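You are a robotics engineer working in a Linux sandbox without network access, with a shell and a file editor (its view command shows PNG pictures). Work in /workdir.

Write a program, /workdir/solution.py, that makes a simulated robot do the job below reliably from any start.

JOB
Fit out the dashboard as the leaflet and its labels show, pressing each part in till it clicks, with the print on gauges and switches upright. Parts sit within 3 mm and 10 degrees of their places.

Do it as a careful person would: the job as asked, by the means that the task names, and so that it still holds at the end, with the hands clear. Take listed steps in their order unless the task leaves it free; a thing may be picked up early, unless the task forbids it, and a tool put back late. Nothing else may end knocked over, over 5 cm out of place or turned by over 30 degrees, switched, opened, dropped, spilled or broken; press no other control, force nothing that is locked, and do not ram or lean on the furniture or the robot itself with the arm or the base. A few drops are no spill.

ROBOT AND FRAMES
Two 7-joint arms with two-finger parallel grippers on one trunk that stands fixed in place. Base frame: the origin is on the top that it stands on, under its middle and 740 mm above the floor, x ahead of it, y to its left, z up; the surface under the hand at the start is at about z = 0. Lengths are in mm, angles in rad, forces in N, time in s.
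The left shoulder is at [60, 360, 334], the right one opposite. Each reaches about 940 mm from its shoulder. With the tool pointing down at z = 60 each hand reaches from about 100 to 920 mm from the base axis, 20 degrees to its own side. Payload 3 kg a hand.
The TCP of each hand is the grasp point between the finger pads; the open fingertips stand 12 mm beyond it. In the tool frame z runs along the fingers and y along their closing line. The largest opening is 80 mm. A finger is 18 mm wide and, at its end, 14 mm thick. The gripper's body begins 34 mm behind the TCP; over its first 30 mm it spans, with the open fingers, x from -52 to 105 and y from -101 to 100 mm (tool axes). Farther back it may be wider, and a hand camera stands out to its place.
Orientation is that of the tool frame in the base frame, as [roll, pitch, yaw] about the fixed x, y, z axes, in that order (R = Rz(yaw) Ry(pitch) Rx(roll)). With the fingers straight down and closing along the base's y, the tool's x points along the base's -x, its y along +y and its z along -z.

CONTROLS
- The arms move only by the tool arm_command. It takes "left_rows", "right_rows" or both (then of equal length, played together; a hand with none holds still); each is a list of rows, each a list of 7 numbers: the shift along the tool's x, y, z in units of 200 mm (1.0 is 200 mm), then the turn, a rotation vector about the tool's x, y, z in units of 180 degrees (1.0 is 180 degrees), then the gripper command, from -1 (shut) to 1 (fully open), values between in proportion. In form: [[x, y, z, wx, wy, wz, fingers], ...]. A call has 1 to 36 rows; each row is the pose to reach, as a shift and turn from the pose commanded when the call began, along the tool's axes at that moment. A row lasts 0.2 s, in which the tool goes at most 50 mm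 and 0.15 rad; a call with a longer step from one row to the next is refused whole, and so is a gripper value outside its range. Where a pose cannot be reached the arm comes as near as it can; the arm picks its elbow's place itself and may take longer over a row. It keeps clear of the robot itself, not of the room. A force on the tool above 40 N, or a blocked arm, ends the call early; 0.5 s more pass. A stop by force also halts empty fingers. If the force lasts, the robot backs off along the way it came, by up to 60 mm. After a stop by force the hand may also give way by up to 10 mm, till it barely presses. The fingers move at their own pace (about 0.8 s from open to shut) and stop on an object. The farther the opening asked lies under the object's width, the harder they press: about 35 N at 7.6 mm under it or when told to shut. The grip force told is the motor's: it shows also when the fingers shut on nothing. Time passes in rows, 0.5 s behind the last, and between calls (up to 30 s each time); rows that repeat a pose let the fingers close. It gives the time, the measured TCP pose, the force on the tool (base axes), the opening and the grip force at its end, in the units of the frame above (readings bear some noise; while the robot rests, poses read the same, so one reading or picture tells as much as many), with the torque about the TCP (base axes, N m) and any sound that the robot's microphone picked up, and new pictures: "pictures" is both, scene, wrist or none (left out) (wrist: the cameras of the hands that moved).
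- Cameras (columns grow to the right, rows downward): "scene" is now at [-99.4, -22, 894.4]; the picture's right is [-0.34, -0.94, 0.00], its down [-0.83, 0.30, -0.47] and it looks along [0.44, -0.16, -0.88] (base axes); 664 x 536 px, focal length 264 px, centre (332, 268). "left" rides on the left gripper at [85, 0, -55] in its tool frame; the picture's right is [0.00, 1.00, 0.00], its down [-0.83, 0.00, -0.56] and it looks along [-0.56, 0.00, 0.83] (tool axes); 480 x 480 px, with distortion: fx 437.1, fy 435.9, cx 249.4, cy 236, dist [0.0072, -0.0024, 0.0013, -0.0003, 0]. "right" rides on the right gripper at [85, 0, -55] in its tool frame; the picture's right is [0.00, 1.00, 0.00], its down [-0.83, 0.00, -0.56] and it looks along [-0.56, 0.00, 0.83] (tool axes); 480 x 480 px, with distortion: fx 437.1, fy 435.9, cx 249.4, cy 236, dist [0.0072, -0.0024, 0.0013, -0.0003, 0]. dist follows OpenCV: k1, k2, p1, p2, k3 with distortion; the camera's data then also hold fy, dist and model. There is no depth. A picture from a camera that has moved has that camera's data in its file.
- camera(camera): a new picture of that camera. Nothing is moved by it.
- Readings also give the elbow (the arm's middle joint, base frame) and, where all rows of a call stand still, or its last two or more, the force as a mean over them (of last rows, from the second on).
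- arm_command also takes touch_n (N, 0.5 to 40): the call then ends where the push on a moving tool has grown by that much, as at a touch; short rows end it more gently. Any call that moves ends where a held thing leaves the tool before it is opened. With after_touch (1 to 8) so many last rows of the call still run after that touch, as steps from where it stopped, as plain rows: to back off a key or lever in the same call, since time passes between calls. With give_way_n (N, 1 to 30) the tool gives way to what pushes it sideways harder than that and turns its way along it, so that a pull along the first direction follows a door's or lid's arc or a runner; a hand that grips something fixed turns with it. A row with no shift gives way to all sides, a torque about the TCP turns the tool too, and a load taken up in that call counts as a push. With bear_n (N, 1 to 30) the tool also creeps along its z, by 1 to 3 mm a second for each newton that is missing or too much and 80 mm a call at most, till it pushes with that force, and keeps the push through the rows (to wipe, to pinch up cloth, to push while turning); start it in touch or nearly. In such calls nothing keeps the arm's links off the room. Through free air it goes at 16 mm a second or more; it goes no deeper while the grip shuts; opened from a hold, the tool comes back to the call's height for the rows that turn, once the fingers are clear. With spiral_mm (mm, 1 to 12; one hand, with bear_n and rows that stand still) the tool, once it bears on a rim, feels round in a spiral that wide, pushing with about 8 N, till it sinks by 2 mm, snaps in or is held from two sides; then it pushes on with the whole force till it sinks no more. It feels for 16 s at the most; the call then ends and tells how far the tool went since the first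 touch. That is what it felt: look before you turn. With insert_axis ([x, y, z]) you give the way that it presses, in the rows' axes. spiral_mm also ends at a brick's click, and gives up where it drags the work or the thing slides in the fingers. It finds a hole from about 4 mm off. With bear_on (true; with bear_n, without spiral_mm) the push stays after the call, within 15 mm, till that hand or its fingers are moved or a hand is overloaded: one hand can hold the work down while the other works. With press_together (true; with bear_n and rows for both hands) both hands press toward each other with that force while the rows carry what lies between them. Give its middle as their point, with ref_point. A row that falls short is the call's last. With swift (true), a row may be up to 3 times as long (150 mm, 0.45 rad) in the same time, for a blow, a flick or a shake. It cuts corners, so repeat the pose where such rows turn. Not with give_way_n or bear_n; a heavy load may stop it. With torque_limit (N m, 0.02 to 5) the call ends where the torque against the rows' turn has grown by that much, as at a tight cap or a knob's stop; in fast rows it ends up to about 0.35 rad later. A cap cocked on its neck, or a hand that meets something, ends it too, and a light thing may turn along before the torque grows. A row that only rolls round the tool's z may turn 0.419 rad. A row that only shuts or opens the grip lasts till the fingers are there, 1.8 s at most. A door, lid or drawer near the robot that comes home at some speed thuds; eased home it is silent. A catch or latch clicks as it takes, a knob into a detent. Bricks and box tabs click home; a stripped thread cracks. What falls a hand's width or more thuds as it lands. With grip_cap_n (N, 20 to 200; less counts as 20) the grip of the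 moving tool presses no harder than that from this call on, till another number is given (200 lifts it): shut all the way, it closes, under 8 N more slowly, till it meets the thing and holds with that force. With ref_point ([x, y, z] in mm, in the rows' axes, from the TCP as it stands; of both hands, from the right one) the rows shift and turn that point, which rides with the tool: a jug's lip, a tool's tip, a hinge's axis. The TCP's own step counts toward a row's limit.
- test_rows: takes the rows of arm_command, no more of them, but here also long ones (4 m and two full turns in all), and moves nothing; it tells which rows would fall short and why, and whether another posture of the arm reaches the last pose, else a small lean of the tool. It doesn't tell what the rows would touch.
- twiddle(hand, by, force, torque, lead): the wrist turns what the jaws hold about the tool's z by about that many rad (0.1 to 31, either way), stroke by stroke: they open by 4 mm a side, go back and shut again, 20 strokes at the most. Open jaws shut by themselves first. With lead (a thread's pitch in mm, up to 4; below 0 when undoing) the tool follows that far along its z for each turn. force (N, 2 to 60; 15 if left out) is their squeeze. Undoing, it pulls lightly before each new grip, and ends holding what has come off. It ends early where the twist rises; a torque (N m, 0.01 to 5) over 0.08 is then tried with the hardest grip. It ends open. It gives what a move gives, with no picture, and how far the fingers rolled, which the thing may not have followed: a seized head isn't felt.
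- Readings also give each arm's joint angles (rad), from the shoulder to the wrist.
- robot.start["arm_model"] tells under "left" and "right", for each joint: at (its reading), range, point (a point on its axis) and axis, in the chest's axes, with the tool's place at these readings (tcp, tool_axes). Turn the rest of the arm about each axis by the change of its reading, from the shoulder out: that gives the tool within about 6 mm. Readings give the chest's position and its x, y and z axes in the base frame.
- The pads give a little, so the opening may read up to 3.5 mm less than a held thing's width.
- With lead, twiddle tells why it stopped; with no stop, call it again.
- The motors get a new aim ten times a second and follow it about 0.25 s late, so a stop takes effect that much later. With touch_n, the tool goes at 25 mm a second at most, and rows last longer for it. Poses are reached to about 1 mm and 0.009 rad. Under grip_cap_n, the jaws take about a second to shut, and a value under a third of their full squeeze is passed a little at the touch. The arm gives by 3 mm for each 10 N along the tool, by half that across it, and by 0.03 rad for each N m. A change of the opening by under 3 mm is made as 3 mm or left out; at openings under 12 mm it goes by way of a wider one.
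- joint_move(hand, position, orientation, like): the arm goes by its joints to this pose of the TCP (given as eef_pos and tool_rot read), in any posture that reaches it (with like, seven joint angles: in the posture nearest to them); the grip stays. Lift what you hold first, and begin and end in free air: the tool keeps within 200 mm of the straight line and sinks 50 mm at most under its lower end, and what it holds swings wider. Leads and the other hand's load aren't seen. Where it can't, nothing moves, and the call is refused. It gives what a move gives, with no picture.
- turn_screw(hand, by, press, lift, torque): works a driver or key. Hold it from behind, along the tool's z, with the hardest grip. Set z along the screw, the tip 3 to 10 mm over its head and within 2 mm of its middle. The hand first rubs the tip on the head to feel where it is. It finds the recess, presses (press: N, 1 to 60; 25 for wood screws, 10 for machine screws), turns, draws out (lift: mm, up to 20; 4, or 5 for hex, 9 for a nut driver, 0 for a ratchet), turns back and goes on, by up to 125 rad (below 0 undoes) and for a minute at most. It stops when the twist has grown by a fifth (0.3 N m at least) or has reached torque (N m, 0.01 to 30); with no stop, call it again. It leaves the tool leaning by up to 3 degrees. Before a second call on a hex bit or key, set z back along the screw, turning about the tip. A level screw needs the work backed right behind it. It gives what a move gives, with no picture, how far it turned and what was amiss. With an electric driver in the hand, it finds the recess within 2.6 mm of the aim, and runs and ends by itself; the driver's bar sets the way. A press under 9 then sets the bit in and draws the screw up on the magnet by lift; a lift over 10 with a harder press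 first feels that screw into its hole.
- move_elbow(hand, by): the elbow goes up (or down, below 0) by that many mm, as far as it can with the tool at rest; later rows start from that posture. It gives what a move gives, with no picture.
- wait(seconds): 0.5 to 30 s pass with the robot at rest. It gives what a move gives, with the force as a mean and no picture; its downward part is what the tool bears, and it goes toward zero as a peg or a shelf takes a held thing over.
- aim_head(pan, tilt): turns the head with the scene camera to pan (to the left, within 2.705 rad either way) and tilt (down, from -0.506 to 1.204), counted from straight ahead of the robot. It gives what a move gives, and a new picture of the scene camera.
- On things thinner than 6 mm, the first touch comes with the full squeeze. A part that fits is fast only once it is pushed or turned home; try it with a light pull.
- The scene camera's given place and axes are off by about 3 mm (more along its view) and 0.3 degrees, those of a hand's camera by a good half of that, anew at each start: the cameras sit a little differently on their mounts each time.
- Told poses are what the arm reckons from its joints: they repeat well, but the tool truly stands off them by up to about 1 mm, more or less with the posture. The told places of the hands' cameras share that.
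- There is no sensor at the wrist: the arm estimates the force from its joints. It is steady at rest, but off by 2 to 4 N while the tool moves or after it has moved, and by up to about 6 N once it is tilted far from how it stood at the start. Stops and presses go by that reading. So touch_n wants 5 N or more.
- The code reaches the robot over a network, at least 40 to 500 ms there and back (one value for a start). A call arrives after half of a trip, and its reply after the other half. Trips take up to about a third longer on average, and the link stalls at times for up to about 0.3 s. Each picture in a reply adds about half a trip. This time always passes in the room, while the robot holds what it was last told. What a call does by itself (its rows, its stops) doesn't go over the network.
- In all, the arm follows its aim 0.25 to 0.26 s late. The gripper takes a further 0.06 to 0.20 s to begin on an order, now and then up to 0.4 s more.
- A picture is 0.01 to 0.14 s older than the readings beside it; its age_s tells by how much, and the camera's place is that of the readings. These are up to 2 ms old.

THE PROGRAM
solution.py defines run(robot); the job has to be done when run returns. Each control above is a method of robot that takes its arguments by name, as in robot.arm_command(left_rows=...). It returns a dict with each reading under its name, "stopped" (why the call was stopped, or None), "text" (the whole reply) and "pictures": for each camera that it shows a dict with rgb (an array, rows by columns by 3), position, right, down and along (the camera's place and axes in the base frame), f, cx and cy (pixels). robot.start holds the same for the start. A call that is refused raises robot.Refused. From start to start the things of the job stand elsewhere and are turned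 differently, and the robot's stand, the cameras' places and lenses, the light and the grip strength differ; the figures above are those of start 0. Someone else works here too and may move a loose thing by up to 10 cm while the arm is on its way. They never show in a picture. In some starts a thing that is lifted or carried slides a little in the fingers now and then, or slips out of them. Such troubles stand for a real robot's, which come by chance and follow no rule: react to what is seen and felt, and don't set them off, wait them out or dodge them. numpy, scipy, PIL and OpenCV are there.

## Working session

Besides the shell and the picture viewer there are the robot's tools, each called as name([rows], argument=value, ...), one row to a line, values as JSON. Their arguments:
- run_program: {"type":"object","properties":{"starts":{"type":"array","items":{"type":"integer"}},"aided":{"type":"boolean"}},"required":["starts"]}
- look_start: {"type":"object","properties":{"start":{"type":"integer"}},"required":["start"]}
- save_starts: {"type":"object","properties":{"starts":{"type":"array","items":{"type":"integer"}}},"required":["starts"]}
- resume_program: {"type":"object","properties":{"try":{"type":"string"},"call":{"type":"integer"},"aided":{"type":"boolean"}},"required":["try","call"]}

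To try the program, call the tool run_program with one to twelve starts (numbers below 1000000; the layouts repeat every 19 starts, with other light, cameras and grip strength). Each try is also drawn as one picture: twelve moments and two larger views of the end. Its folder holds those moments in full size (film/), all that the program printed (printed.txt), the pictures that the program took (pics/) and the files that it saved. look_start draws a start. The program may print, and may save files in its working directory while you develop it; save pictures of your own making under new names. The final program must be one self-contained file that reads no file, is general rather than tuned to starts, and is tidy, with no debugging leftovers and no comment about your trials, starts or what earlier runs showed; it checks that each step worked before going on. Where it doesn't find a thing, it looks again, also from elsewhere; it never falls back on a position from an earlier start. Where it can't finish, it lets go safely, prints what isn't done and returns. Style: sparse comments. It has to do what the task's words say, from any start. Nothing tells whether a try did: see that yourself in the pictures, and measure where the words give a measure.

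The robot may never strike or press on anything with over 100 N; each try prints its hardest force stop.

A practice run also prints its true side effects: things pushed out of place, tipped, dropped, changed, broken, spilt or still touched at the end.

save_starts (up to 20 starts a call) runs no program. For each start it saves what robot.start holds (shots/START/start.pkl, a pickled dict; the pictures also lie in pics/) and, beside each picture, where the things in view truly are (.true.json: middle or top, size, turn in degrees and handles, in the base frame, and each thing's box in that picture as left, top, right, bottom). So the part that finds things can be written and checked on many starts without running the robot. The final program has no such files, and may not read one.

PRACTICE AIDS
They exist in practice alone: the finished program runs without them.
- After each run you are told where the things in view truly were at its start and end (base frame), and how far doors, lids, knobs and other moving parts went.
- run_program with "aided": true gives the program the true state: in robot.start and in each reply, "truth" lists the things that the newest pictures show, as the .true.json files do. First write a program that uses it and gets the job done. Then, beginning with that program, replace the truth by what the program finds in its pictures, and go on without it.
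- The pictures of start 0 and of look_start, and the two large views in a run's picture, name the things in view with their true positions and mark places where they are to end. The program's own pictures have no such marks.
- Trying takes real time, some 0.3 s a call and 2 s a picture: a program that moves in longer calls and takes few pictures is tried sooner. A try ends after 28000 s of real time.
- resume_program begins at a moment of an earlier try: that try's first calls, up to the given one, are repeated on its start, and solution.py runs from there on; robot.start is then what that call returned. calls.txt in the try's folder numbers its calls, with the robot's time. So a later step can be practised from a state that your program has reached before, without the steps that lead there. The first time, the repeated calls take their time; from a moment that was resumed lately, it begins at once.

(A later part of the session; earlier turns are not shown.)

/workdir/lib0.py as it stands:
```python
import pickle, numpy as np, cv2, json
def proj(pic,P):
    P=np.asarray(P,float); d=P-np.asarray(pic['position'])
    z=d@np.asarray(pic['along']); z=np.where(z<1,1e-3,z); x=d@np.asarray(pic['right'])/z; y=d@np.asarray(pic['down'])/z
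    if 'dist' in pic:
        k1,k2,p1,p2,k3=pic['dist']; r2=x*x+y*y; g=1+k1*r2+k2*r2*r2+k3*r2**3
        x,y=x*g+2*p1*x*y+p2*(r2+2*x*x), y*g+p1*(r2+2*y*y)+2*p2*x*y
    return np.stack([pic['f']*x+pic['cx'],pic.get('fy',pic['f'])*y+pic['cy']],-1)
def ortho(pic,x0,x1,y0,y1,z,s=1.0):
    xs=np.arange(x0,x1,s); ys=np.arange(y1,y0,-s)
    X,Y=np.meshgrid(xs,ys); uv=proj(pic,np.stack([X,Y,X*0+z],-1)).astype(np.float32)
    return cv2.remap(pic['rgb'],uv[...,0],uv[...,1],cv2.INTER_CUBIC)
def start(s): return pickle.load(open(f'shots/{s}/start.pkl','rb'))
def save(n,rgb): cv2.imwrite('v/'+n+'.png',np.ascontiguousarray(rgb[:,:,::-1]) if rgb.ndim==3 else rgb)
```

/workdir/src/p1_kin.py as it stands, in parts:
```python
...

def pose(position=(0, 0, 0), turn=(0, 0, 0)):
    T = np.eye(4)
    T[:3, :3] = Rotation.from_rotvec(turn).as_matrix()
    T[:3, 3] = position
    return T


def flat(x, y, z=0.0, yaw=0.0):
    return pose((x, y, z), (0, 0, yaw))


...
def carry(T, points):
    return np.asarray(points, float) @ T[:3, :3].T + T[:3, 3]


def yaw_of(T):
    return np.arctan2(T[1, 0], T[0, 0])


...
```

View /workdir/v/a.png

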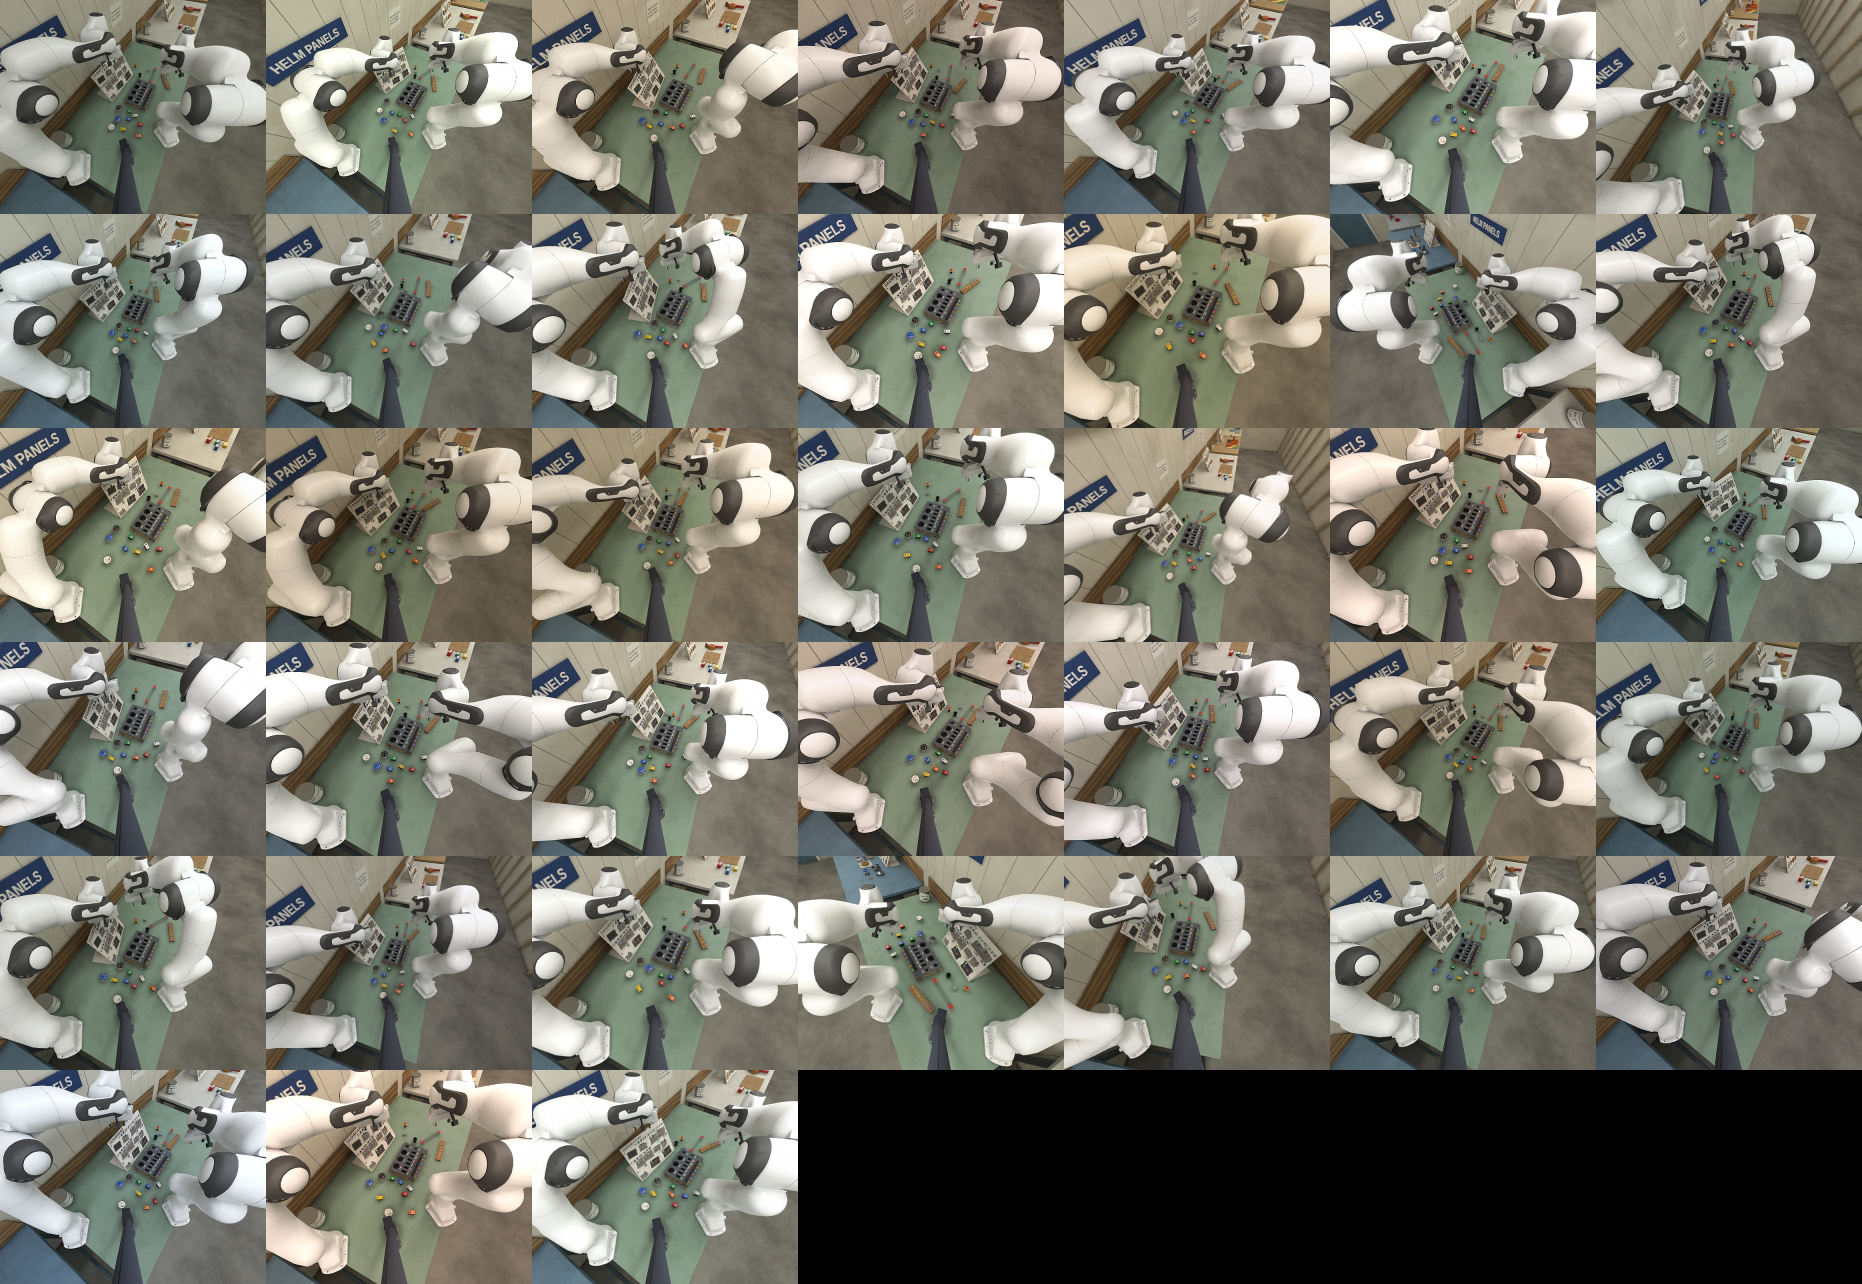

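```bash
cd /workdir && cat > t4.py <<'EOF'
from lib0 import *
d=pickle.load(open('runs/003_start0/shots.pkl','rb'))
def wb(rgb):
    im=rgb.reshape(-1,3).astype(float); l=np.log(im+1); g=(l[:,1]-(l[:,0]+l[:,2])/2); m=(g>0.07)&(g<0.3)&(im[:,1]>40); return np.median(im[m],0)
pts={9:dict(white=(140,100),green=(125,250),blue=(240,160),yellow=(395,165),red=(255,5),black=(160,138),trim=(290,315),fuel=(420,340),volts=(165,372),bench=(60,420),gside=(165,312),wood=(52,300)),
8:dict(red=(372,68),yellow=(322,143),tan=(280,205),green=(240,258),blue=(207,310),purple=(175,355),wood=(340,120),wood2=(200,280)),
7:dict(tab=(42,135),cap=(155,192),outlet=(390,205),stop=(263,390),collar=(247,383),glass=(150,75),bracket=(432,80)),
4:dict(panel=(100,260),hole=(300,350),block=(230,95),tan=(320,50),orange=(0,0))}
for k,P in pts.items():
    im=d[k]['rgb']; b=wb(im); print(k,b)
    for n,(x,y) in P.items(): print('  ',n,np.round(np.median(im[y-1:y+2,x-1:x+2].reshape(-1,3),0)/b*(110,128,110)),end='')
    print()
d=pickle.load(open('runs/006_start0/shots.pkl','rb'))
ims=[d[k]['rgb'] for k in ['fuse','fuse_end','cap','outlet','stop','coverend','gauge','switch','switch2']]
save('a',np.vstack([np.hstack(ims[i*3:i*3+3]) for i in range(3)]))
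EOF
python t4.py; cat runs/007_start0/printed.txt | head -5; python - <<'EOF'
import json,glob
for f in sorted(glob.glob('/workdir/shots/0/pics/*.true.json')):
    for t in json.load(open(f)).get('things',[]): print(f[-16:-10],t['name'],t['centre'],t['yaw'],end='; ')
EOF
```

```text
9 [ 97. 112.  93.]
   white [236. 237. 228.]   green [35. 70. 41.]   blue [ 61. 104. 181.]   yellow [215. 182.  47.]   red [74. 51. 51.]   black [57. 55. 56.]   trim [ 44.  77. 148.]   fuel [232. 227. 213.]   volts [141. 137. 128.]   bench [40. 41. 38.]   gside [111. 115. 104.]   wood [69. 73. 58.]
8 [112. 122. 102.]
   red [167.  49.  42.]   yellow [185. 166.  30.]   tan [157. 134.  80.]   green [47. 92. 46.]   blue [30. 54. 96.]   purple [64. 37. 74.]   wood [138. 112.  72.]   wood2 [119.  91.  58.]
7 [100. 116.  97.]
   tab [188.  71.  66.]   cap [132. 136. 134.]   outlet [33. 31. 28.]   stop [178.  41.  28.]   collar [158.  98.  25.]   glass [111. 128. 115.]   bracket [79. 78. 75.]
4 [ 95. 110.  92.]
   panel [ 98. 104. 105.]   hole [25. 26. 26.]   block [58. 58. 57.]   tan [212. 175. 114.]   orange [nan nan nan]
== gauge
12.9 r grip [213.0, 57.3, 37.8] [3.136, 0.0, -2.651] F [-0.2, 0.6, 1.4] o 57.2 35.1 
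21.6 r [ 425.4 -183.2   86.6] [425.1, -182.8, 86.2] [3.138, 0.004, -2.353] F [0.2, 0.1, -0.2] o 57.2 35.0 
31.4 r {'bear_n': 12, 'spiral_mm': 4} [423.7, -184.1, 57.5] [3.142, 0.002, -2.326] F [-0.3, -0.2, 1.6] o 57.2 34.8 the right tool went since the first touch: [-1.6, -1.1, 0.1] stopped in row 2 : the force on the tool passed its limit at 40 N (the readings are from after the stop)
33.2 r grip [423.8, -184.1, 57.5] [3.142, 0.002, -2.326] F [0.1, -0.5, 0.3] o 70.2 0.0 
0_left fuel gauge [213.0, 57.0, 20.0] -62.0; 0_left volt gauge [365.0, -52.0, 20.0] -32.0; 0_left trim gauge [263.0, -12.0, 20.0] -48.0; 0_left rocker switch [310.0, -129.0, 18.0] -73.0; 0_left blade fuse [506.0, -614.0, 19.0] -12.0; 0_left rocker switch [245.0, -168.0, 18.0] -16.0; 0_left blade fuse [612.0, -636.0, 19.0] -12.0; 0_left rocker switch [236.0, -99.0, 18.0] -39.0; 0_left blade fuse [436.0, -599.0, 19.0] -12.0; 0_left rocker switch [155.0, -176.0, 18.0] -22.0; 0_left blade fuse [577.0, -629.0, 19.0] -12.0; 0_left rocker switch [166.0, -28.0, 18.0] -20.0; 0_left blade fuse [471.0, -607.0, 19.0] -12.0; 0_left rocker switch [71.0, -131.0, 18.0] -20.0; 0_left blade fuse [541.0, -621.0, 19.0] -12.0; 0_left fuse cover [638.0, -516.0, 13.0] -40.0; _right fuel gauge [213.0, 57.0, 20.0] -62.0; _right volt gauge [365.0, -52.0, 20.0] -32.0; _right trim gauge [263.0, -12.0, 20.0] -48.0; _right rocker switch [310.0, -129.0, 18.0] -73.0; _right blade fuse [506.0, -614.0, 19.0] -12.0; _right rocker switch [245.0, -168.0, 18.0] -16.0; _right blade fuse [612.0, -636.0, 19.0] -12.0; _right rocker switch [236.0, -99.0, 18.0] -39.0; _right blade fuse [436.0, -599.0, 19.0] -12.0; _right rocker switch [155.0, -176.0, 18.0] -22.0; _right blade fuse [577.0, -629.0, 19.0] -12.0; _right rocker switch [166.0, -28.0, 18.0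] -20.0; _right blade fuse [471.0, -607.0, 19.0] -12.0; _right rocker switch [71.0, -131.0, 18.0] -20.0; _right blade fuse [541.0, -621.0, 19.0] -12.0; _right fuse cover [638.0, -516.0, 13.0] -40.0; _scene fuel gauge [213.0, 57.0, 20.0] -62.0; _scene volt gauge [365.0, -52.0, 20.0] -32.0; _scene trim gauge [263.0, -12.0, 20.0] -48.0; _scene rocker switch [310.0, -129.0, 18.0] -73.0; _scene blade fuse [506.0, -614.0, 19.0] -12.0; _scene rocker switch [245.0, -168.0, 18.0] -16.0; _scene blade fuse [612.0, -636.0, 19.0] -12.0; _scene rocker switch [236.0, -99.0, 18.0] -39.0; _scene blade fuse [436.0, -599.0, 19.0] -12.0; _scene rocker switch [155.0, -176.0, 18.0] -22.0; _scene blade fuse [577.0, -629.0, 19.0] -12.0; _scene rocker switch [166.0, -28.0, 18.0] -20.0; _scene blade fuse [471.0, -607.0, 19.0] -12.0; _scene rocker switch [71.0, -131.0, 18.0] -20.0; _scene blade fuse [541.0, -621.0, 19.0] -12.0; _scene fuse cover [638.0, -516.0, 13.0] -40.0; 
numpy/_core/fromnumeric.py:3860: RuntimeWarning: Mean of empty slice.
  return _methods._mean(a, axis=axis, dtype=dtype,
numpy/_core/_methods.py:136: RuntimeWarning: invalid value encountered in divide
  ret = um.true_divide(
```

View /workdir/v/a.png

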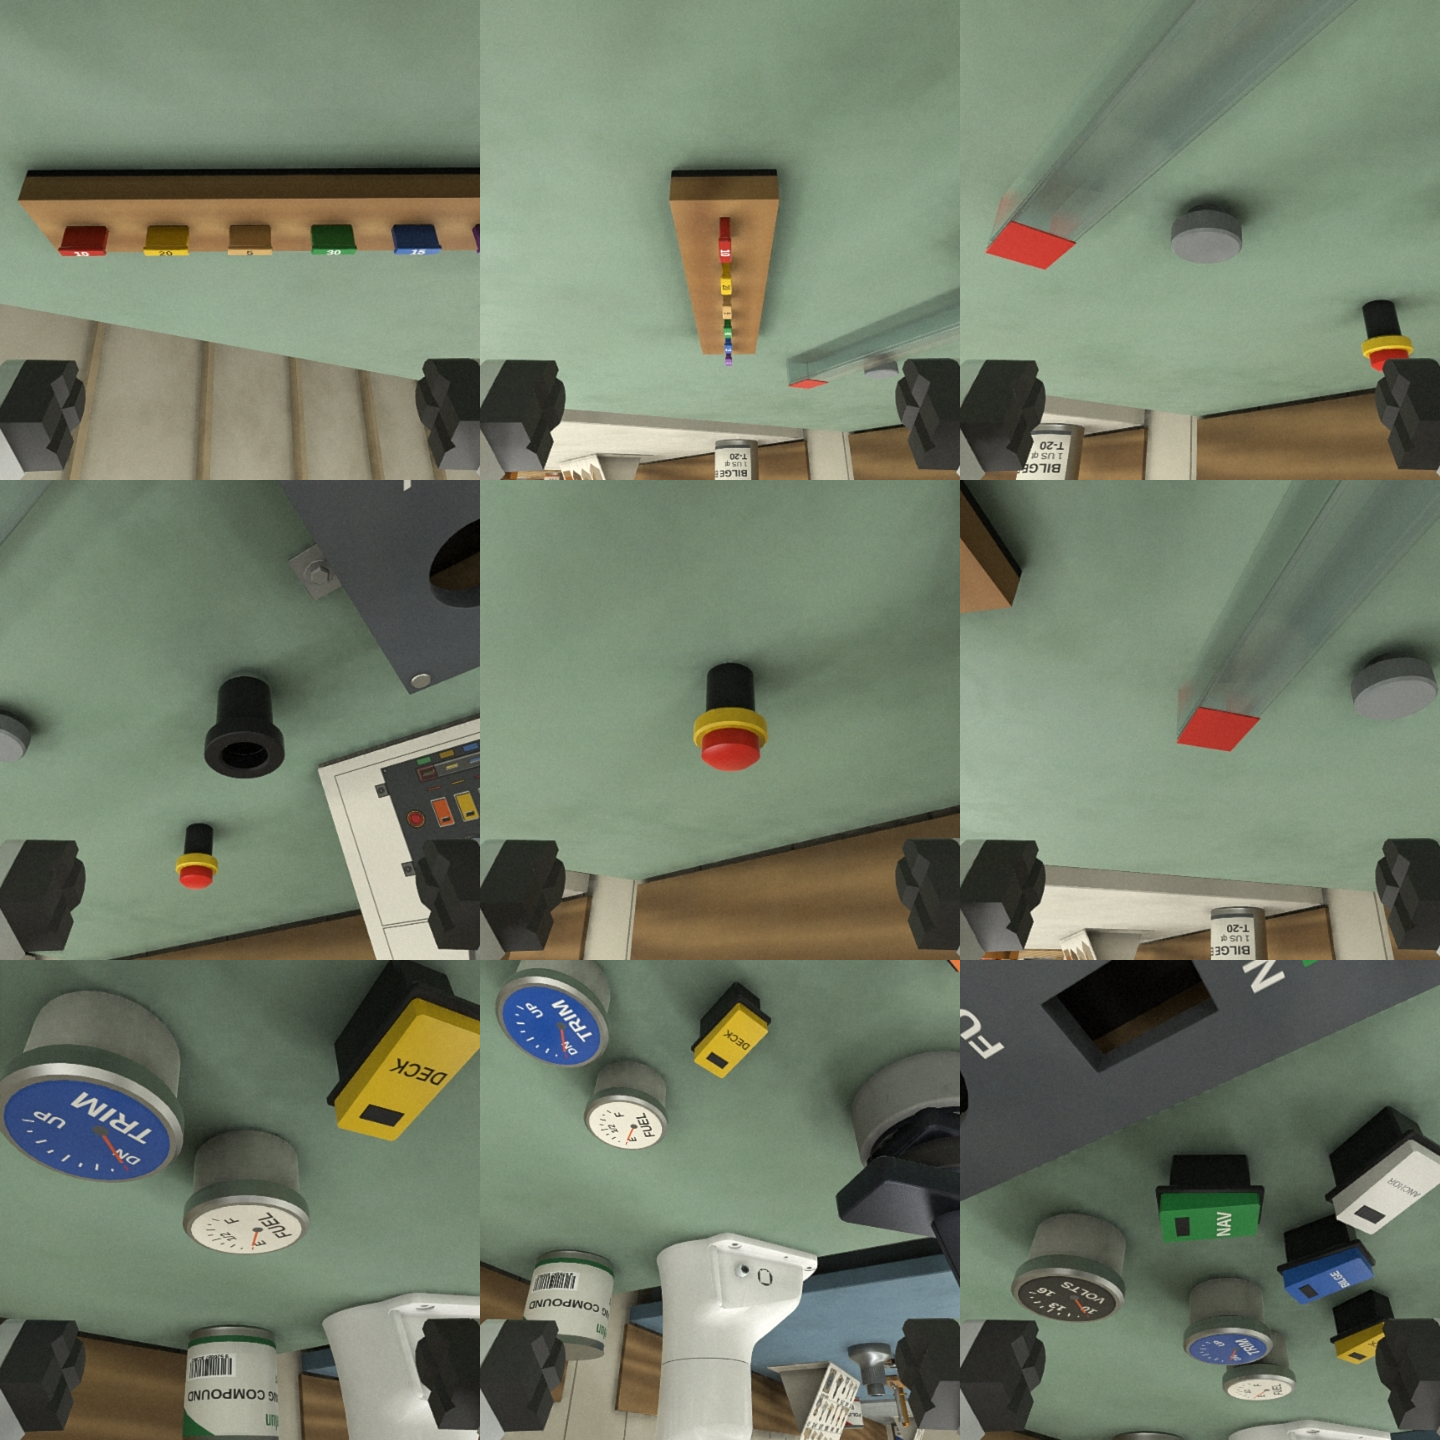

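```bash
cd /workdir && cat > src/p3_shapes.py <<'EOF'


# ---------------------------------------------------------------- shapes

COLOURS = dict(bench=(110, 128, 110), black=(36, 36, 35), hollow=(18, 18, 18), dark=(56, 56, 56),
               slate=(90, 96, 100), grey=(132, 134, 135), steel=(150, 151, 143), glass=(106, 122, 114),
               white=(230, 230, 220), paper=(190, 188, 175), red=(190, 52, 46), orange=(225, 120, 45),
               yellow=(210, 180, 45), green=(50, 135, 70), blue=(55, 95, 175), purple=(115, 60, 140),
               tan=(190, 155, 100), wood=(145, 110, 70))


def tone(rgb):
    """Lightness and two tints, all 0 for the bench."""
    level = np.log((np.asarray(rgb, np.float32) + 20) / np.add(COLOURS["bench"], 20, dtype=np.float32))
    return level @ np.array([[1 / 6, 1, 0], [1 / 6, -1, -1], [1 / 6, 0, 1]], np.float32)


def circle(radius, x=0.0, y=0.0):
    angles = np.arange(32) * np.pi / 16
    return np.column_stack([x + radius * np.cos(angles), y + radius * np.sin(angles)])


def oblong(width, length, x=0.0, y=0.0, yaw=0.0):
    corners = np.array([(-1, -1, 0), (1, -1, 0), (1, 1, 0), (-1, 1, 0)]) * (width / 2, length / 2, 0)
    return carry(flat(x, y, 0, yaw), corners)[:, :2]


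class Solid:
    """A convex prism, or a hole of that form; its top may have another outline and a slope."""

    def __init__(self, outline, low, high, colour, top=None, slope=0.0, hole=False):
        top = outline if top is None else top
        self.foot = np.column_stack([outline, np.full(len(outline), low)])
        self.head = np.column_stack([top, high + slope * top[:, 1]])
        along = np.roll(self.foot, -1, 0) - self.foot
        self.normal = np.vstack([np.cross(along, self.head - self.foot), -UP, (0, -slope, 1)])
        self.normal /= norm(self.normal, axis=1, keepdims=True)
        self.offset = np.sum(self.normal * np.vstack([self.foot, self.foot[0], self.head[0]]), 1)
        self.colours = [colour] * len(outline) + ["hollow" if hole else colour, colour]
        self.corners = np.vstack([self.foot, self.head])
        self.middle = self.corners.mean(0)
        self.radius = norm(self.corners - self.middle, axis=1).max()
        self.hole = hole

    def edges(self, spacing):
        """Points on the edges, each with its direction and its two faces."""
        n = len(self.foot)
        for k in range(n):
            after = (k + 1) % n
            for a, b, faces in ((self.foot[k], self.foot[after], (k, n)), (self.head[k], self.head[after], (k, n + 1)),
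                                (self.foot[after], self.head[after], (k, after))):
                count = round(norm(b - a) / spacing + 0.25)
                for share in (np.arange(count) + 0.5) / max(count, 1):
                    yield a + share * (b - a), (b - a) / norm(b - a), faces

    def meet(self, origin, rays):
        """Depth and face at which rays of unit length meet it."""
        slant = rays @ self.normal.T
        depth = (self.offset - self.normal @ origin) / np.where(slant == 0, 1e-9, slant)
        enter, leave = np.where(slant < 0, depth, -np.inf), np.where(slant < 0, np.inf, depth)
        near, face = enter.max(1), enter.argmax(1)
        met = (near < leave.min(1)) & (near > 0)
        if self.hole:
            met, face = met & (face == len(self.normal) - 1), leave.argmin(1)
        return np.where(met, near, np.inf), face


class Shape:
    """Coloured solids in one frame."""

    def __init__(self, solids, spacing=2.5):
        self.solids = solids
        self.first = np.cumsum([0] + [len(s.normal) for s in solids])
        self.tones = tone([COLOURS[c] for s in solids for c in s.colours])
        self.normals = np.vstack([-s.normal if s.hole else s.normal for s in solids])
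        self.corners = np.vstack([s.corners for s in solids if not s.hole])
        low, high = self.corners.min(0), self.corners.max(0)
        self.middle, self.size = (low + high) / 2, high - low
        self.radius = norm(self.corners - self.middle, axis=1).max()
        edges = [(point, way, np.add(faces, first)) for s, first in zip(solids, self.first)
                 for point, way, faces in s.edges(spacing)]
        self.points, self.ways, self.sides = (np.array(c) for c in zip(*edges))


def render(things, origin, rays):
    """What rays meet among (shape, pose) pairs: the thing's number or -1, the face and the tone."""
    depth, tones = np.full(len(rays), np.inf), np.zeros((len(rays), 3), np.float32)
    which, face = np.full(len(rays), -1), np.zeros(len(rays), int)
    for number, (shape, T) in enumerate(things):
        start, ways = carry(inv(T), origin), rays @ T[:3, :3]
        shaded = shape.tones + np.outer(0.14 * (shape.normals @ T[2, :3] - 1), (1, 0, 0))
        for solid, first in zip(shape.solids, shape.first):
            to = solid.middle - start
            near = np.flatnonzero(to @ to - (ways @ to) ** 2 < solid.radius ** 2)
            if len(near):
                far, met = solid.meet(start, ways[near])
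                front = far < depth[near]
                near, met = near[front], met[front] + first
                depth[near], which[near], face[near], tones[near] = far[front], number, met, shaded[met]
    return which, face, tones


def fingers(opening):
    tips = [Solid(oblong(19, 17, 0, side * (opening / 2 + 8.5)), -13, 12.5, "dark") for side in (-1, 1)]
    roots = [Solid(oblong(26, 60, 0, side * (opening / 2 + 34)), -45, -10, "paper",
                   oblong(20, 12, 0, side * (opening / 2 + 11))) for side in (-1, 1)]
    return Shape(tips + roots, 50)


def gauge(colour):
    return Shape([Solid(circle(25.5), 0, 32, "steel"), Solid(circle(29), 32, 37, "steel"),
                  Solid(circle(29), 37, 39.8, "steel", circle(27)), Solid(circle(25.2), 39.8, 40, colour),
                  Solid(oblong(1.4, 16, -9.5, 1, 1.05), 40, 40.2, "orange")])


def switch(colour):
    return Shape([Solid(oblong(20.6, 36.4), 0, 22, "black"), Solid(oblong(25, 47), 22, 25, "black"),
                  Solid(oblong(21.4, 42), 25, 34.5, colour, oblong(21.4, 41), -0.1),
                  Solid(oblong(10.6, 6, 0, 12), 33, 34.6, "black", slope=-0.1)])


def fuse(colour, x=0.0, z=0.0):
    return [Solid(oblong(15, 0.8, x), z, z + 6.5, "steel"), Solid(oblong(18, 3.8, x), z + 6.5, z + 17, colour),
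            Solid(oblong(19, 5, x), z + 17, z + 19, colour)]


SWITCH_COLOURS = dict(NAV="green", ANCHOR="white", BILGE="blue", HORN="red", DECK="yellow", PUMP="orange")
FUSE_COLOURS = {"5 A": "tan", "3 A": "purple", "10 A": "red", "15 A": "blue", "20 A": "yellow", "30 A": "green"}
COLUMNS = -120 + 39.0 * np.arange(6)
PANEL_TOP = 46.0
PANEL = Shape(
    [Solid(oblong(300, 216), -5, 0, "slate"), Solid(oblong(300, 216), -PANEL_TOP, -5, "wood"),
     Solid(oblong(224, 18, -22.5, -78), 0, 9, "dark")]
    + [Solid(circle(r, u, v), -5, 0.01, "slate", hole=True)
       for u, v, r in ((-100, 66, 26.1), (-27, 66, 26.1), (46, 66, 26.1), (115, 68, 14.15), (121, -8, 11.25))]
    + [Solid(oblong(21.6, 37.3, u, -8), -5, 0.01, "slate", hole=True) for u in COLUMNS]
    + [Solid(oblong(15.9, 3.4, u, -78), 2, 9.01, "black", hole=True) for u in COLUMNS]
    + [Solid(oblong(22, 3, u, -50), 0.4, 0.5, c) for u, c in zip(COLUMNS, SWITCH_COLOURS.values())]
    + [Solid(oblong(24, 10.5, u, -100), 0.4, 0.5, c) for u, c in zip(COLUMNS, FUSE_COLOURS.values())], 4)
STAND = [Solid(oblong(222, 44), 0, 2, "black"), Solid(oblong(222, 44), 2, 16, "wood")]
STAND_SLOTS = 36.0 * np.arange(6) - 90
LEAFLET = Shape([Solid(oblong(420, 4), 0, 265, "paper", oblong(420, 4, 0, 135))], 8)
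COVER = Shape([Solid(oblong(231, 25), 0, 25.8, "glass")]
              + [Solid(oblong(25, 25, x), 25.8, 26, "red") for x in (-103, 103)])
OUTLET = Shape([Solid(circle(13.7), 0, 36, "black"), Solid(circle(18), 36, 44, "black"),
                Solid(circle(10.3), 20, 44.01, "hollow", hole=True)])
STOP = Shape([Solid(circle(10.7), 0, 26, "black"), Solid(circle(15.4), 26, 33, "yellow"),
              Solid(circle(12), 33, 42, "red"), Solid(circle(12), 42, 44, "red", circle(8))])
CAP = Shape([Solid(circle(9.8), 0, 8, "grey"), Solid(circle(15.7), 8, 17, "grey"),
             Solid(circle(15.7), 17, 18, "grey", circle(14.7))])
EOF
cat > src/p4_picture.py <<'EOF'


# ---------------------------------------------------------------- pictures

def bench_colour(rgb):
    """The colour of the green bench in a picture; None where little of it shows."""
    pixels = rgb[::3, ::3].reshape(-1, 3).astype(float)
    green = np.log(pixels + 1) @ (-0.5, 1, -0.5)
    bench = (green > 0.09) & (green < 0.28) & (pixels[:, 1] > 50)
    return np.median(pixels[bench], 0) if bench.mean() > 0.05 else None


class Picture:
    """A picture with its camera, and the fitting of shapes to it."""

    def __init__(self, data, bench, hiding=()):
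        self.origin = np.array(data["position"], float)
        self.axes = Rotation.from_matrix([data["right"], data["down"], data["along"]]).as_matrix()
        self.focal = np.array([data["f"], data.get("fy", data["f"])])
        self.centre = np.array([data["cx"], data["cy"]])
        self.lens = np.array(data.get("dist", np.zeros(5)), float)
        self.tones = tone(cv2.GaussianBlur((data["rgb"] / bench * COLOURS["bench"]).astype(np.float32), (0, 0), 0.6))
        self.extent = np.array(data["rgb"].shape[1::-1]) - 1
        self.hiding = list(hiding)

    def project(self, points):
        seen = (points - self.origin) @ self.axes.T
        x, y = (np.clip(seen[..., k] / np.maximum(seen[..., 2], 1), -2, 2) for k in (0, 1))
        k1, k2, p1, p2, k3 = self.lens
        square = x * x + y * y
        gain = 1 + square * (k1 + square * (k2 + square * k3)) + 2 * (p1 * y + p2 * x)
        return np.stack([x * gain + p2 * square, y * gain + p1 * square], -1) * self.focal + self.centre

    def rays(self, points):
        rays = points.reshape(-1, 3) - self.origin
        return rays / norm(rays, axis=1, keepdims=True)

    def within(self, pixels, border=0):
        return ((pixels >= border) & (pixels <= self.extent - border)).all(-1)

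    def sample(self, pixels):
        return cv2.remap(self.tones, pixels.astype(np.float32), None, cv2.INTER_LINEAR, borderMode=cv2.BORDER_REPLICATE)

    def shows(self, points):
        """Which points lie in the picture and are not hidden by the fingers."""
        free = render(self.hiding, self.origin, self.rays(points))[0] < 0
        return self.within(self.project(points)) & free.reshape(points.shape[:-1])

    def level(self, centre, cells, step):
        """A level grid round a point, and the picture's tones on it with the shade on the bench evened out."""
        ticks = step * np.arange(-cells, cells + 1)
        grid = np.stack(np.meshgrid(ticks, ticks, [0]), -1)[:, :, 0] + centre
        tones, shown = self.sample(self.project(grid)), self.shows(grid)
        bare = (shown & (norm(tones[..., 1:], axis=2) < 0.07) & (abs(tones[..., 0]) < 0.3)).astype(np.float32)
        shade, weight = (cv2.GaussianBlur(a, (0, 0), 15 / step) for a in (tones[..., 0] * bare, bare))
        tones[..., 0] -= shade / (weight + 0.02)
        return grid, tones * shown[..., None]

    def match(self, shape, rest, centre, radius, yaws):
        """Likeness (1 at best), yaw and place of the shape, lying as rest, for each cell within radius of centre."""
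        corners = carry(rest, shape.corners)
        middle, top = carry(rest, shape.middle), corners[:, 2].max()
        centre = np.array([*centre[:2], top])
        step = max(np.sort(shape.size)[1] / 40, norm(centre - self.origin) / self.focal[0] / 1.5, radius / 160)
        margin, wide = int(max(5, np.sort(shape.size)[1] / 8) / step) + 1, int(radius / step)
        slant = norm((centre - self.origin)[:2]) / (self.origin[2] - top)
        half = int((norm((corners - middle)[:, :2], axis=1).max() + min(slant, 1.5) * np.ptp(corners[:, 2])) / step) + margin
        grid, tones = self.level(centre, half + wide, step)
        energy = np.sum(tones ** 2, -1)
        rays = self.rays(grid[wide:wide + 2 * half + 1, wide:wide + 2 * half + 1])
        brush = cv2.getStructuringElement(cv2.MORPH_ELLIPSE, (2 * margin + 1,) * 2)
        likeness = []
        for yaw in yaws:
            which, _, sprite = render([(shape, flat(*centre[:2], 0, yaw) @ flat(*-middle[:2]) @ rest)], self.origin, rays)
            mask = cv2.dilate((which >= 0).reshape(2 * half + 1, -1).astype(np.float32), brush)
            sprite = cv2.GaussianBlur(sprite.reshape(*mask.shape, 3), (0, 0), 0.9)
            likeness.append(2 * cv2.matchTemplate(tones, sprite, cv2.TM_CCORR)
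                            / (cv2.matchTemplate(energy, mask, cv2.TM_CCORR) + np.sum(sprite ** 2) + 1e-6))
        return np.max(likeness, 0), yaws[np.argmax(likeness, 0)], grid[half:-half, half:-half, :2]

    def search(self, shape, rest, centre, radius, yaws, allowed=None, count=3):
        """The likeliest poses of a shape that lies as rest near centre, as (likeness, pose), best first."""
        likeness, _, places = self.match(shape, rest, centre, radius, yaws)
        if allowed:
            likeness[~allowed(places)] = -1
        middle, found = carry(rest, shape.middle), []
        for _ in range(count):
            cell = np.unravel_index(likeness.argmax(), likeness.shape)
            if likeness[cell] < 0.25:
                break
            near, yaw, place = self.match(shape, rest, places[cell], 8 + 0.05 * norm(places[cell] - centre[:2]), yaws)
            best = np.unravel_index(near.argmax(), near.shape)
            found.append((near[best], flat(*place[best], 0, yaw[best]) @ flat(*-middle[:2]) @ rest))
            likeness[norm(places - places[cell], axis=2) < max(20, shape.radius / 2)] = -1
        return sorted(found, key=lambda pair: -pair[0])

    def edges(self, shape, T, others):
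        """The shape's visible edge points, their pixels, the direction across and the change of tone there."""
        points = carry(T, shape.points)
        pixels = self.project(points)
        keep = np.flatnonzero(self.within(pixels, 4))
        points, pixels = points[keep], pixels[keep]
        sight = self.rays(points)
        aside = np.cross(sight, shape.ways[keep] @ T[:3, :3].T)
        aside *= norm(points - self.origin, axis=1, keepdims=True) / (norm(aside, axis=1, keepdims=True) + 1e-9)
        across = self.project(points + 1e-3 * aside) - pixels
        across /= norm(across, axis=1, keepdims=True) + 1e-9
        things = [(shape, T), *self.hiding, *others]
        own, tones, hidden = False, [], False
        for side in (-1, 1):
            which, face, _ = render(things, self.origin, self.rays(points + side * 0.3 / self.focal[0] * aside))
            own = own | ((which == 0) & (face[:, None] == shape.sides[keep]).any(1))
            which, _, seen = render(things, self.origin, self.rays(points + side * 1.5 / self.focal[0] * aside))
            hidden = hidden | ((which > 0) & (which <= len(self.hiding)))
            tones.append(seen)
        change = tones[1] - tones[0]
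        good = own & ~hidden & (norm(change, axis=1) > 0.12)
        return shape.points[keep][good], pixels[good], across[good], change[good]

    def fit(self, shape, T, spread, others=(), frame=None):
        """Moves a shape till its edges lie on the picture's; gives the pose and the share of edges found.

        spread tells how unsure T is, as a shift and a turn in frame."""
        frame = flat(*carry(T, shape.middle)) if frame is None else frame

        def moved(d):
            return frame @ pose(*np.split(d * spread, 2)) @ inv(frame) @ T

        d, random, found = np.zeros(6), np.random.default_rng(0), 0.0
        for wide in (1.2, 0.4, 0.12, 0, 0):
            points, pixels, across, change = self.edges(shape, moved(d), others)
            if len(points) < 12:
                return T, 0.0
            slopes = np.column_stack([np.sum((self.project(carry(moved(d + e), points)) - pixels) * across, 1) / 0.01
                                      for e in 0.01 * np.eye(6)])
            sway = wide * np.median(norm(slopes, axis=1))
            reach = int(min(4 * sway, 90)) + 4
            steps = np.arange(-reach, reach + 1)
            contrast = norm(change, axis=1, keepdims=True)
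            line = self.sample(pixels[:, None] + steps[:, None] * across[:, None])
            rise = np.sum(np.gradient(line, axis=1) * change[:, None], 2) / contrast ** 2
            weight = np.minimum(contrast[:, 0], 0.4) / np.minimum(contrast, 0.4).sum()
            each = np.arange(len(points))
            if wide:
                merit = cv2.dilate(np.clip(5 * rise - 0.2, 0, 1), np.ones((1, 1 + 2 * int(sway / 6))))
                merit = cv2.GaussianBlur(merit, (0, 1), 0.6 + sway / 8)
                merit[:, [0, -1]] = 0
                trials = wide * random.normal(size=(3000, 6)) * random.uniform(0.2, 1.2, (3000, 1))
                hits = merit[each, np.clip(np.rint(trials @ slopes.T).astype(int) + reach, 0, 2 * reach)]
                d = d + trials[(hits @ weight - 0.004 * np.sum((d + trials) ** 2, 1)).argmax()]
                continue
            peak = (rise * np.exp(-steps ** 2 / 12))[:, 1:-1].argmax(1) + 1
            before, at, after = (rise[each, peak + k] for k in (-1, 0, 1))
            off = steps[peak] + np.clip((after - before) / np.maximum(4 * at - 2 * (before + after), 1e-6), -1, 1)
            weight, shift = weight * np.clip(10 * at - 0.3, 0, 1), np.zeros(6)
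            for _ in range(6):
                trust = 40 * weight / (1 + (off - slopes @ shift) ** 2)
                shift = np.linalg.solve(slopes.T @ (trust[:, None] * slopes) + np.eye(6), slopes.T @ (trust * off) - d)
            d, found = d + shift, weight @ (abs(off - slopes @ shift) < 1.5)
        return moved(d), found
EOF
cat > dev.py <<'EOF'
import pickle, json, time, sys, glob
exec(''.join(open(f'/workdir/src/{n}.py').read() for n in ('p1_kin','p2_body','p3_shapes','p4_picture')))
np.set_printoptions(precision=1,suppress=True,linewidth=200)
def start(s): return pickle.load(open(f'/workdir/shots/{s}/start.pkl','rb'))
def save(n,rgb): cv2.imwrite('/workdir/v/'+n+'.png',np.ascontiguousarray(rgb[:,:,::-1]) if rgb.ndim==3 else rgb)
def tool_of(d):
    R=np.column_stack([d['right'],d['down'],d['along']])@inv(np.column_stack([[0,1,0],[-0.8275,0,-0.5615],[-0.5615,0,0.8275]]))
    T=np.eye(4); T[:3,:3]=Rotation.from_matrix(R).as_matrix(); T[:3,3]=np.array(d['position'])-T[:3,:3]@(85,0,-55); return T
def pic_of(d,opening=80,bench=None):
    b=bench_colour(d['rgb']) if bench is None else bench
    p=Picture(d,b,[(fingers(opening),tool_of(d))] if 'dist' in d else []); p.rgb=d['rgb']; return p
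def overlay(p,items,k=2,others=(),crop=None):
    im=cv2.resize(p.rgb,None,fx=k,fy=k,interpolation=cv2.INTER_CUBIC); al=[]
    for shape,T in items:
        _,px,_,_=p.edges(shape,T,others); al.append(px)
        for x,y in px: cv2.circle(im,(int(((x+.5)*k-.5)*16),int(((y+.5)*k-.5)*16)),14,(255,0,255),-1,cv2.LINE_AA,4)
    if crop:
        c=(p.project(carry(items[0][1],items[0][0].middle))*k).astype(int); im=np.pad(im,((crop*2,)*2,(crop*2,)*2,(0,0))); c=np.clip(c,-crop,p.extent*k+crop)+crop*2
        im=im[c[1]-crop:c[1]+crop,c[0]-crop:c[0]+crop]
    return im
def mosaic(ims,n,name='a'):
    ims=ims+[ims[0]*0]*(-len(ims)%n); save(name,np.vstack([np.hstack(ims[i:i+n]) for i in range(0,len(ims),n)]))
def xyz(T): return np.round([*T[:3,3],np.degrees(yaw_of(T))],1)
EOF
cat > t5.py <<'EOF'
from dev import *
d3=pickle.load(open('runs/003_start0/shots.pkl','rb')); d6=pickle.load(open('runs/006_start0/shots.pkl','rb'))
I=np.eye(4); Y=np.arange(0,6.28,np.pi/12); Y1=np.zeros(1)
ims=[]
for d,sh,c,y in [(d3[9],gauge('white'),(213,57),Y),(d3[9],gauge('dark'),(365,-52),Y),(d3[9],gauge('blue'),(263,-12),Y),(d3[9],switch('green'),(310,-129),Y),(d3[9],switch('white'),(245,-168),Y),(d3[9],switch('yellow'),(166,-28),Y),
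   (d6['gauge'],gauge('blue'),(263,-12),Y),(d6['switch2'],switch('green'),(310,-129),Y),(d6['gauge'],switch('yellow'),(166,-28),Y),(d6['outlet'],OUTLET,(640,-360),Y1),(d6['stop'],STOP,(750,-380),Y1),(d6['cap'],CAP,(680,-470),Y1),(d3[7],CAP,(680,-470),Y1),(d6['fuse'],Shape(STAND),(524,-617),np.arange(0,3.14,.08)),(d3[8],Shape(STAND),(524,-617),np.arange(0,3.14,.08)),(d3[7],COVER,(638,-516),np.arange(0,3.14,.08))]:
    p=pic_of(d); t=time.time(); r=p.search(sh,I,np.array(c,float),60,y); t1=time.time()
    if not r: print('none'); continue
    T,q=p.fit(sh,r[0][1],np.array([2.5,2.5,1,.003,.003,.15 if len(y)>1 else 0])); print([round(float(a[0]),2) for a in r],xyz(r[0][1]),xyz(T),round(q,2),'%.2f %.2f'%(t1-t,time.time()-t1))
    ims.append(overlay(p,[(sh,T)],3 if sh.radius<50 else 1,crop=230))
mosaic(ims,4)
EOF
python t5.py
```

```text
[0.9, 0.75, 0.71] [213.   55.6   0.  -60. ] [213.   57.7  -0.4 -63.4] 0.67 0.39 0.04
[0.84, 0.66, 0.66] [365. -52.   0. -30.] [365.2 -51.4  -1.1 -29.9] 0.83 0.40 0.04
[0.92, 0.73, 0.67] [263. -12.   0. -45.] [262.5 -11.3  -0.8 -51. ] 0.85 0.37 0.04
[0.87, 0.67, 0.56] [ 310.9 -129.     0.   -75. ] [ 310.5 -129.     0.6  -72.7] 0.58 0.41 0.02
[0.9, 0.73, 0.62] [ 245. -168.    0.  -15.] [ 245.  -167.7    0.3  -16. ] 0.73 0.35 0.02
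[0.95, 0.8, 0.71] [166.  -27.1   0.  -15. ] [166.1 -27.    0.5 -19.3] 0.75 0.39 0.02
[0.87, 0.69, 0.64] [264.4 -12.    0.  -45. ] [264.9 -11.6  -0.6 -48.9] 0.83 0.50 0.04
[0.89, 0.74, 0.7] [ 311.8 -126.3    0.   -75. ] [ 310.8 -126.4    0.2  -72.5] 0.62 0.65 0.02
[0.93, 0.77, 0.73] [168.7 -27.1   0.  -15. ] [167.7 -28.   -0.3 -18.9] 0.39 0.61 0.02
[0.97, 0.82, 0.56] [ 683.2 -385.2    0.     0. ] [ 684.2 -385.    -1.2   -0. ] 0.79 0.07 0.03
none
[0.69, 0.55, 0.39] [ 731.8 -511.6    0.     0. ] [ 732.  -511.6    0.1   -0. ] 0.87 0.05 0.02
[0.88, 0.78, 0.72] [ 730.2 -510.     0.     0. ] [ 730.2 -510.4    0.5   -0. ] 0.89 0.03 0.02
[0.68, 0.64, 0.57] [ 520.7 -617.     0.   169.6] [ 522.8 -619.4   -0.3  168.7] 0.55 3.76 0.05
[0.85, 0.76, 0.72] [ 521.8 -618.1    0.   169.6] [ 523.  -618.4   -0.6  168.3] 0.99 2.71 0.05
[0.59, 0.59, 0.55] [ 638.6 -511.4    0.   137.5] [ 634.3 -511.     0.2  138.8] 0.82 5.67 0.01
```

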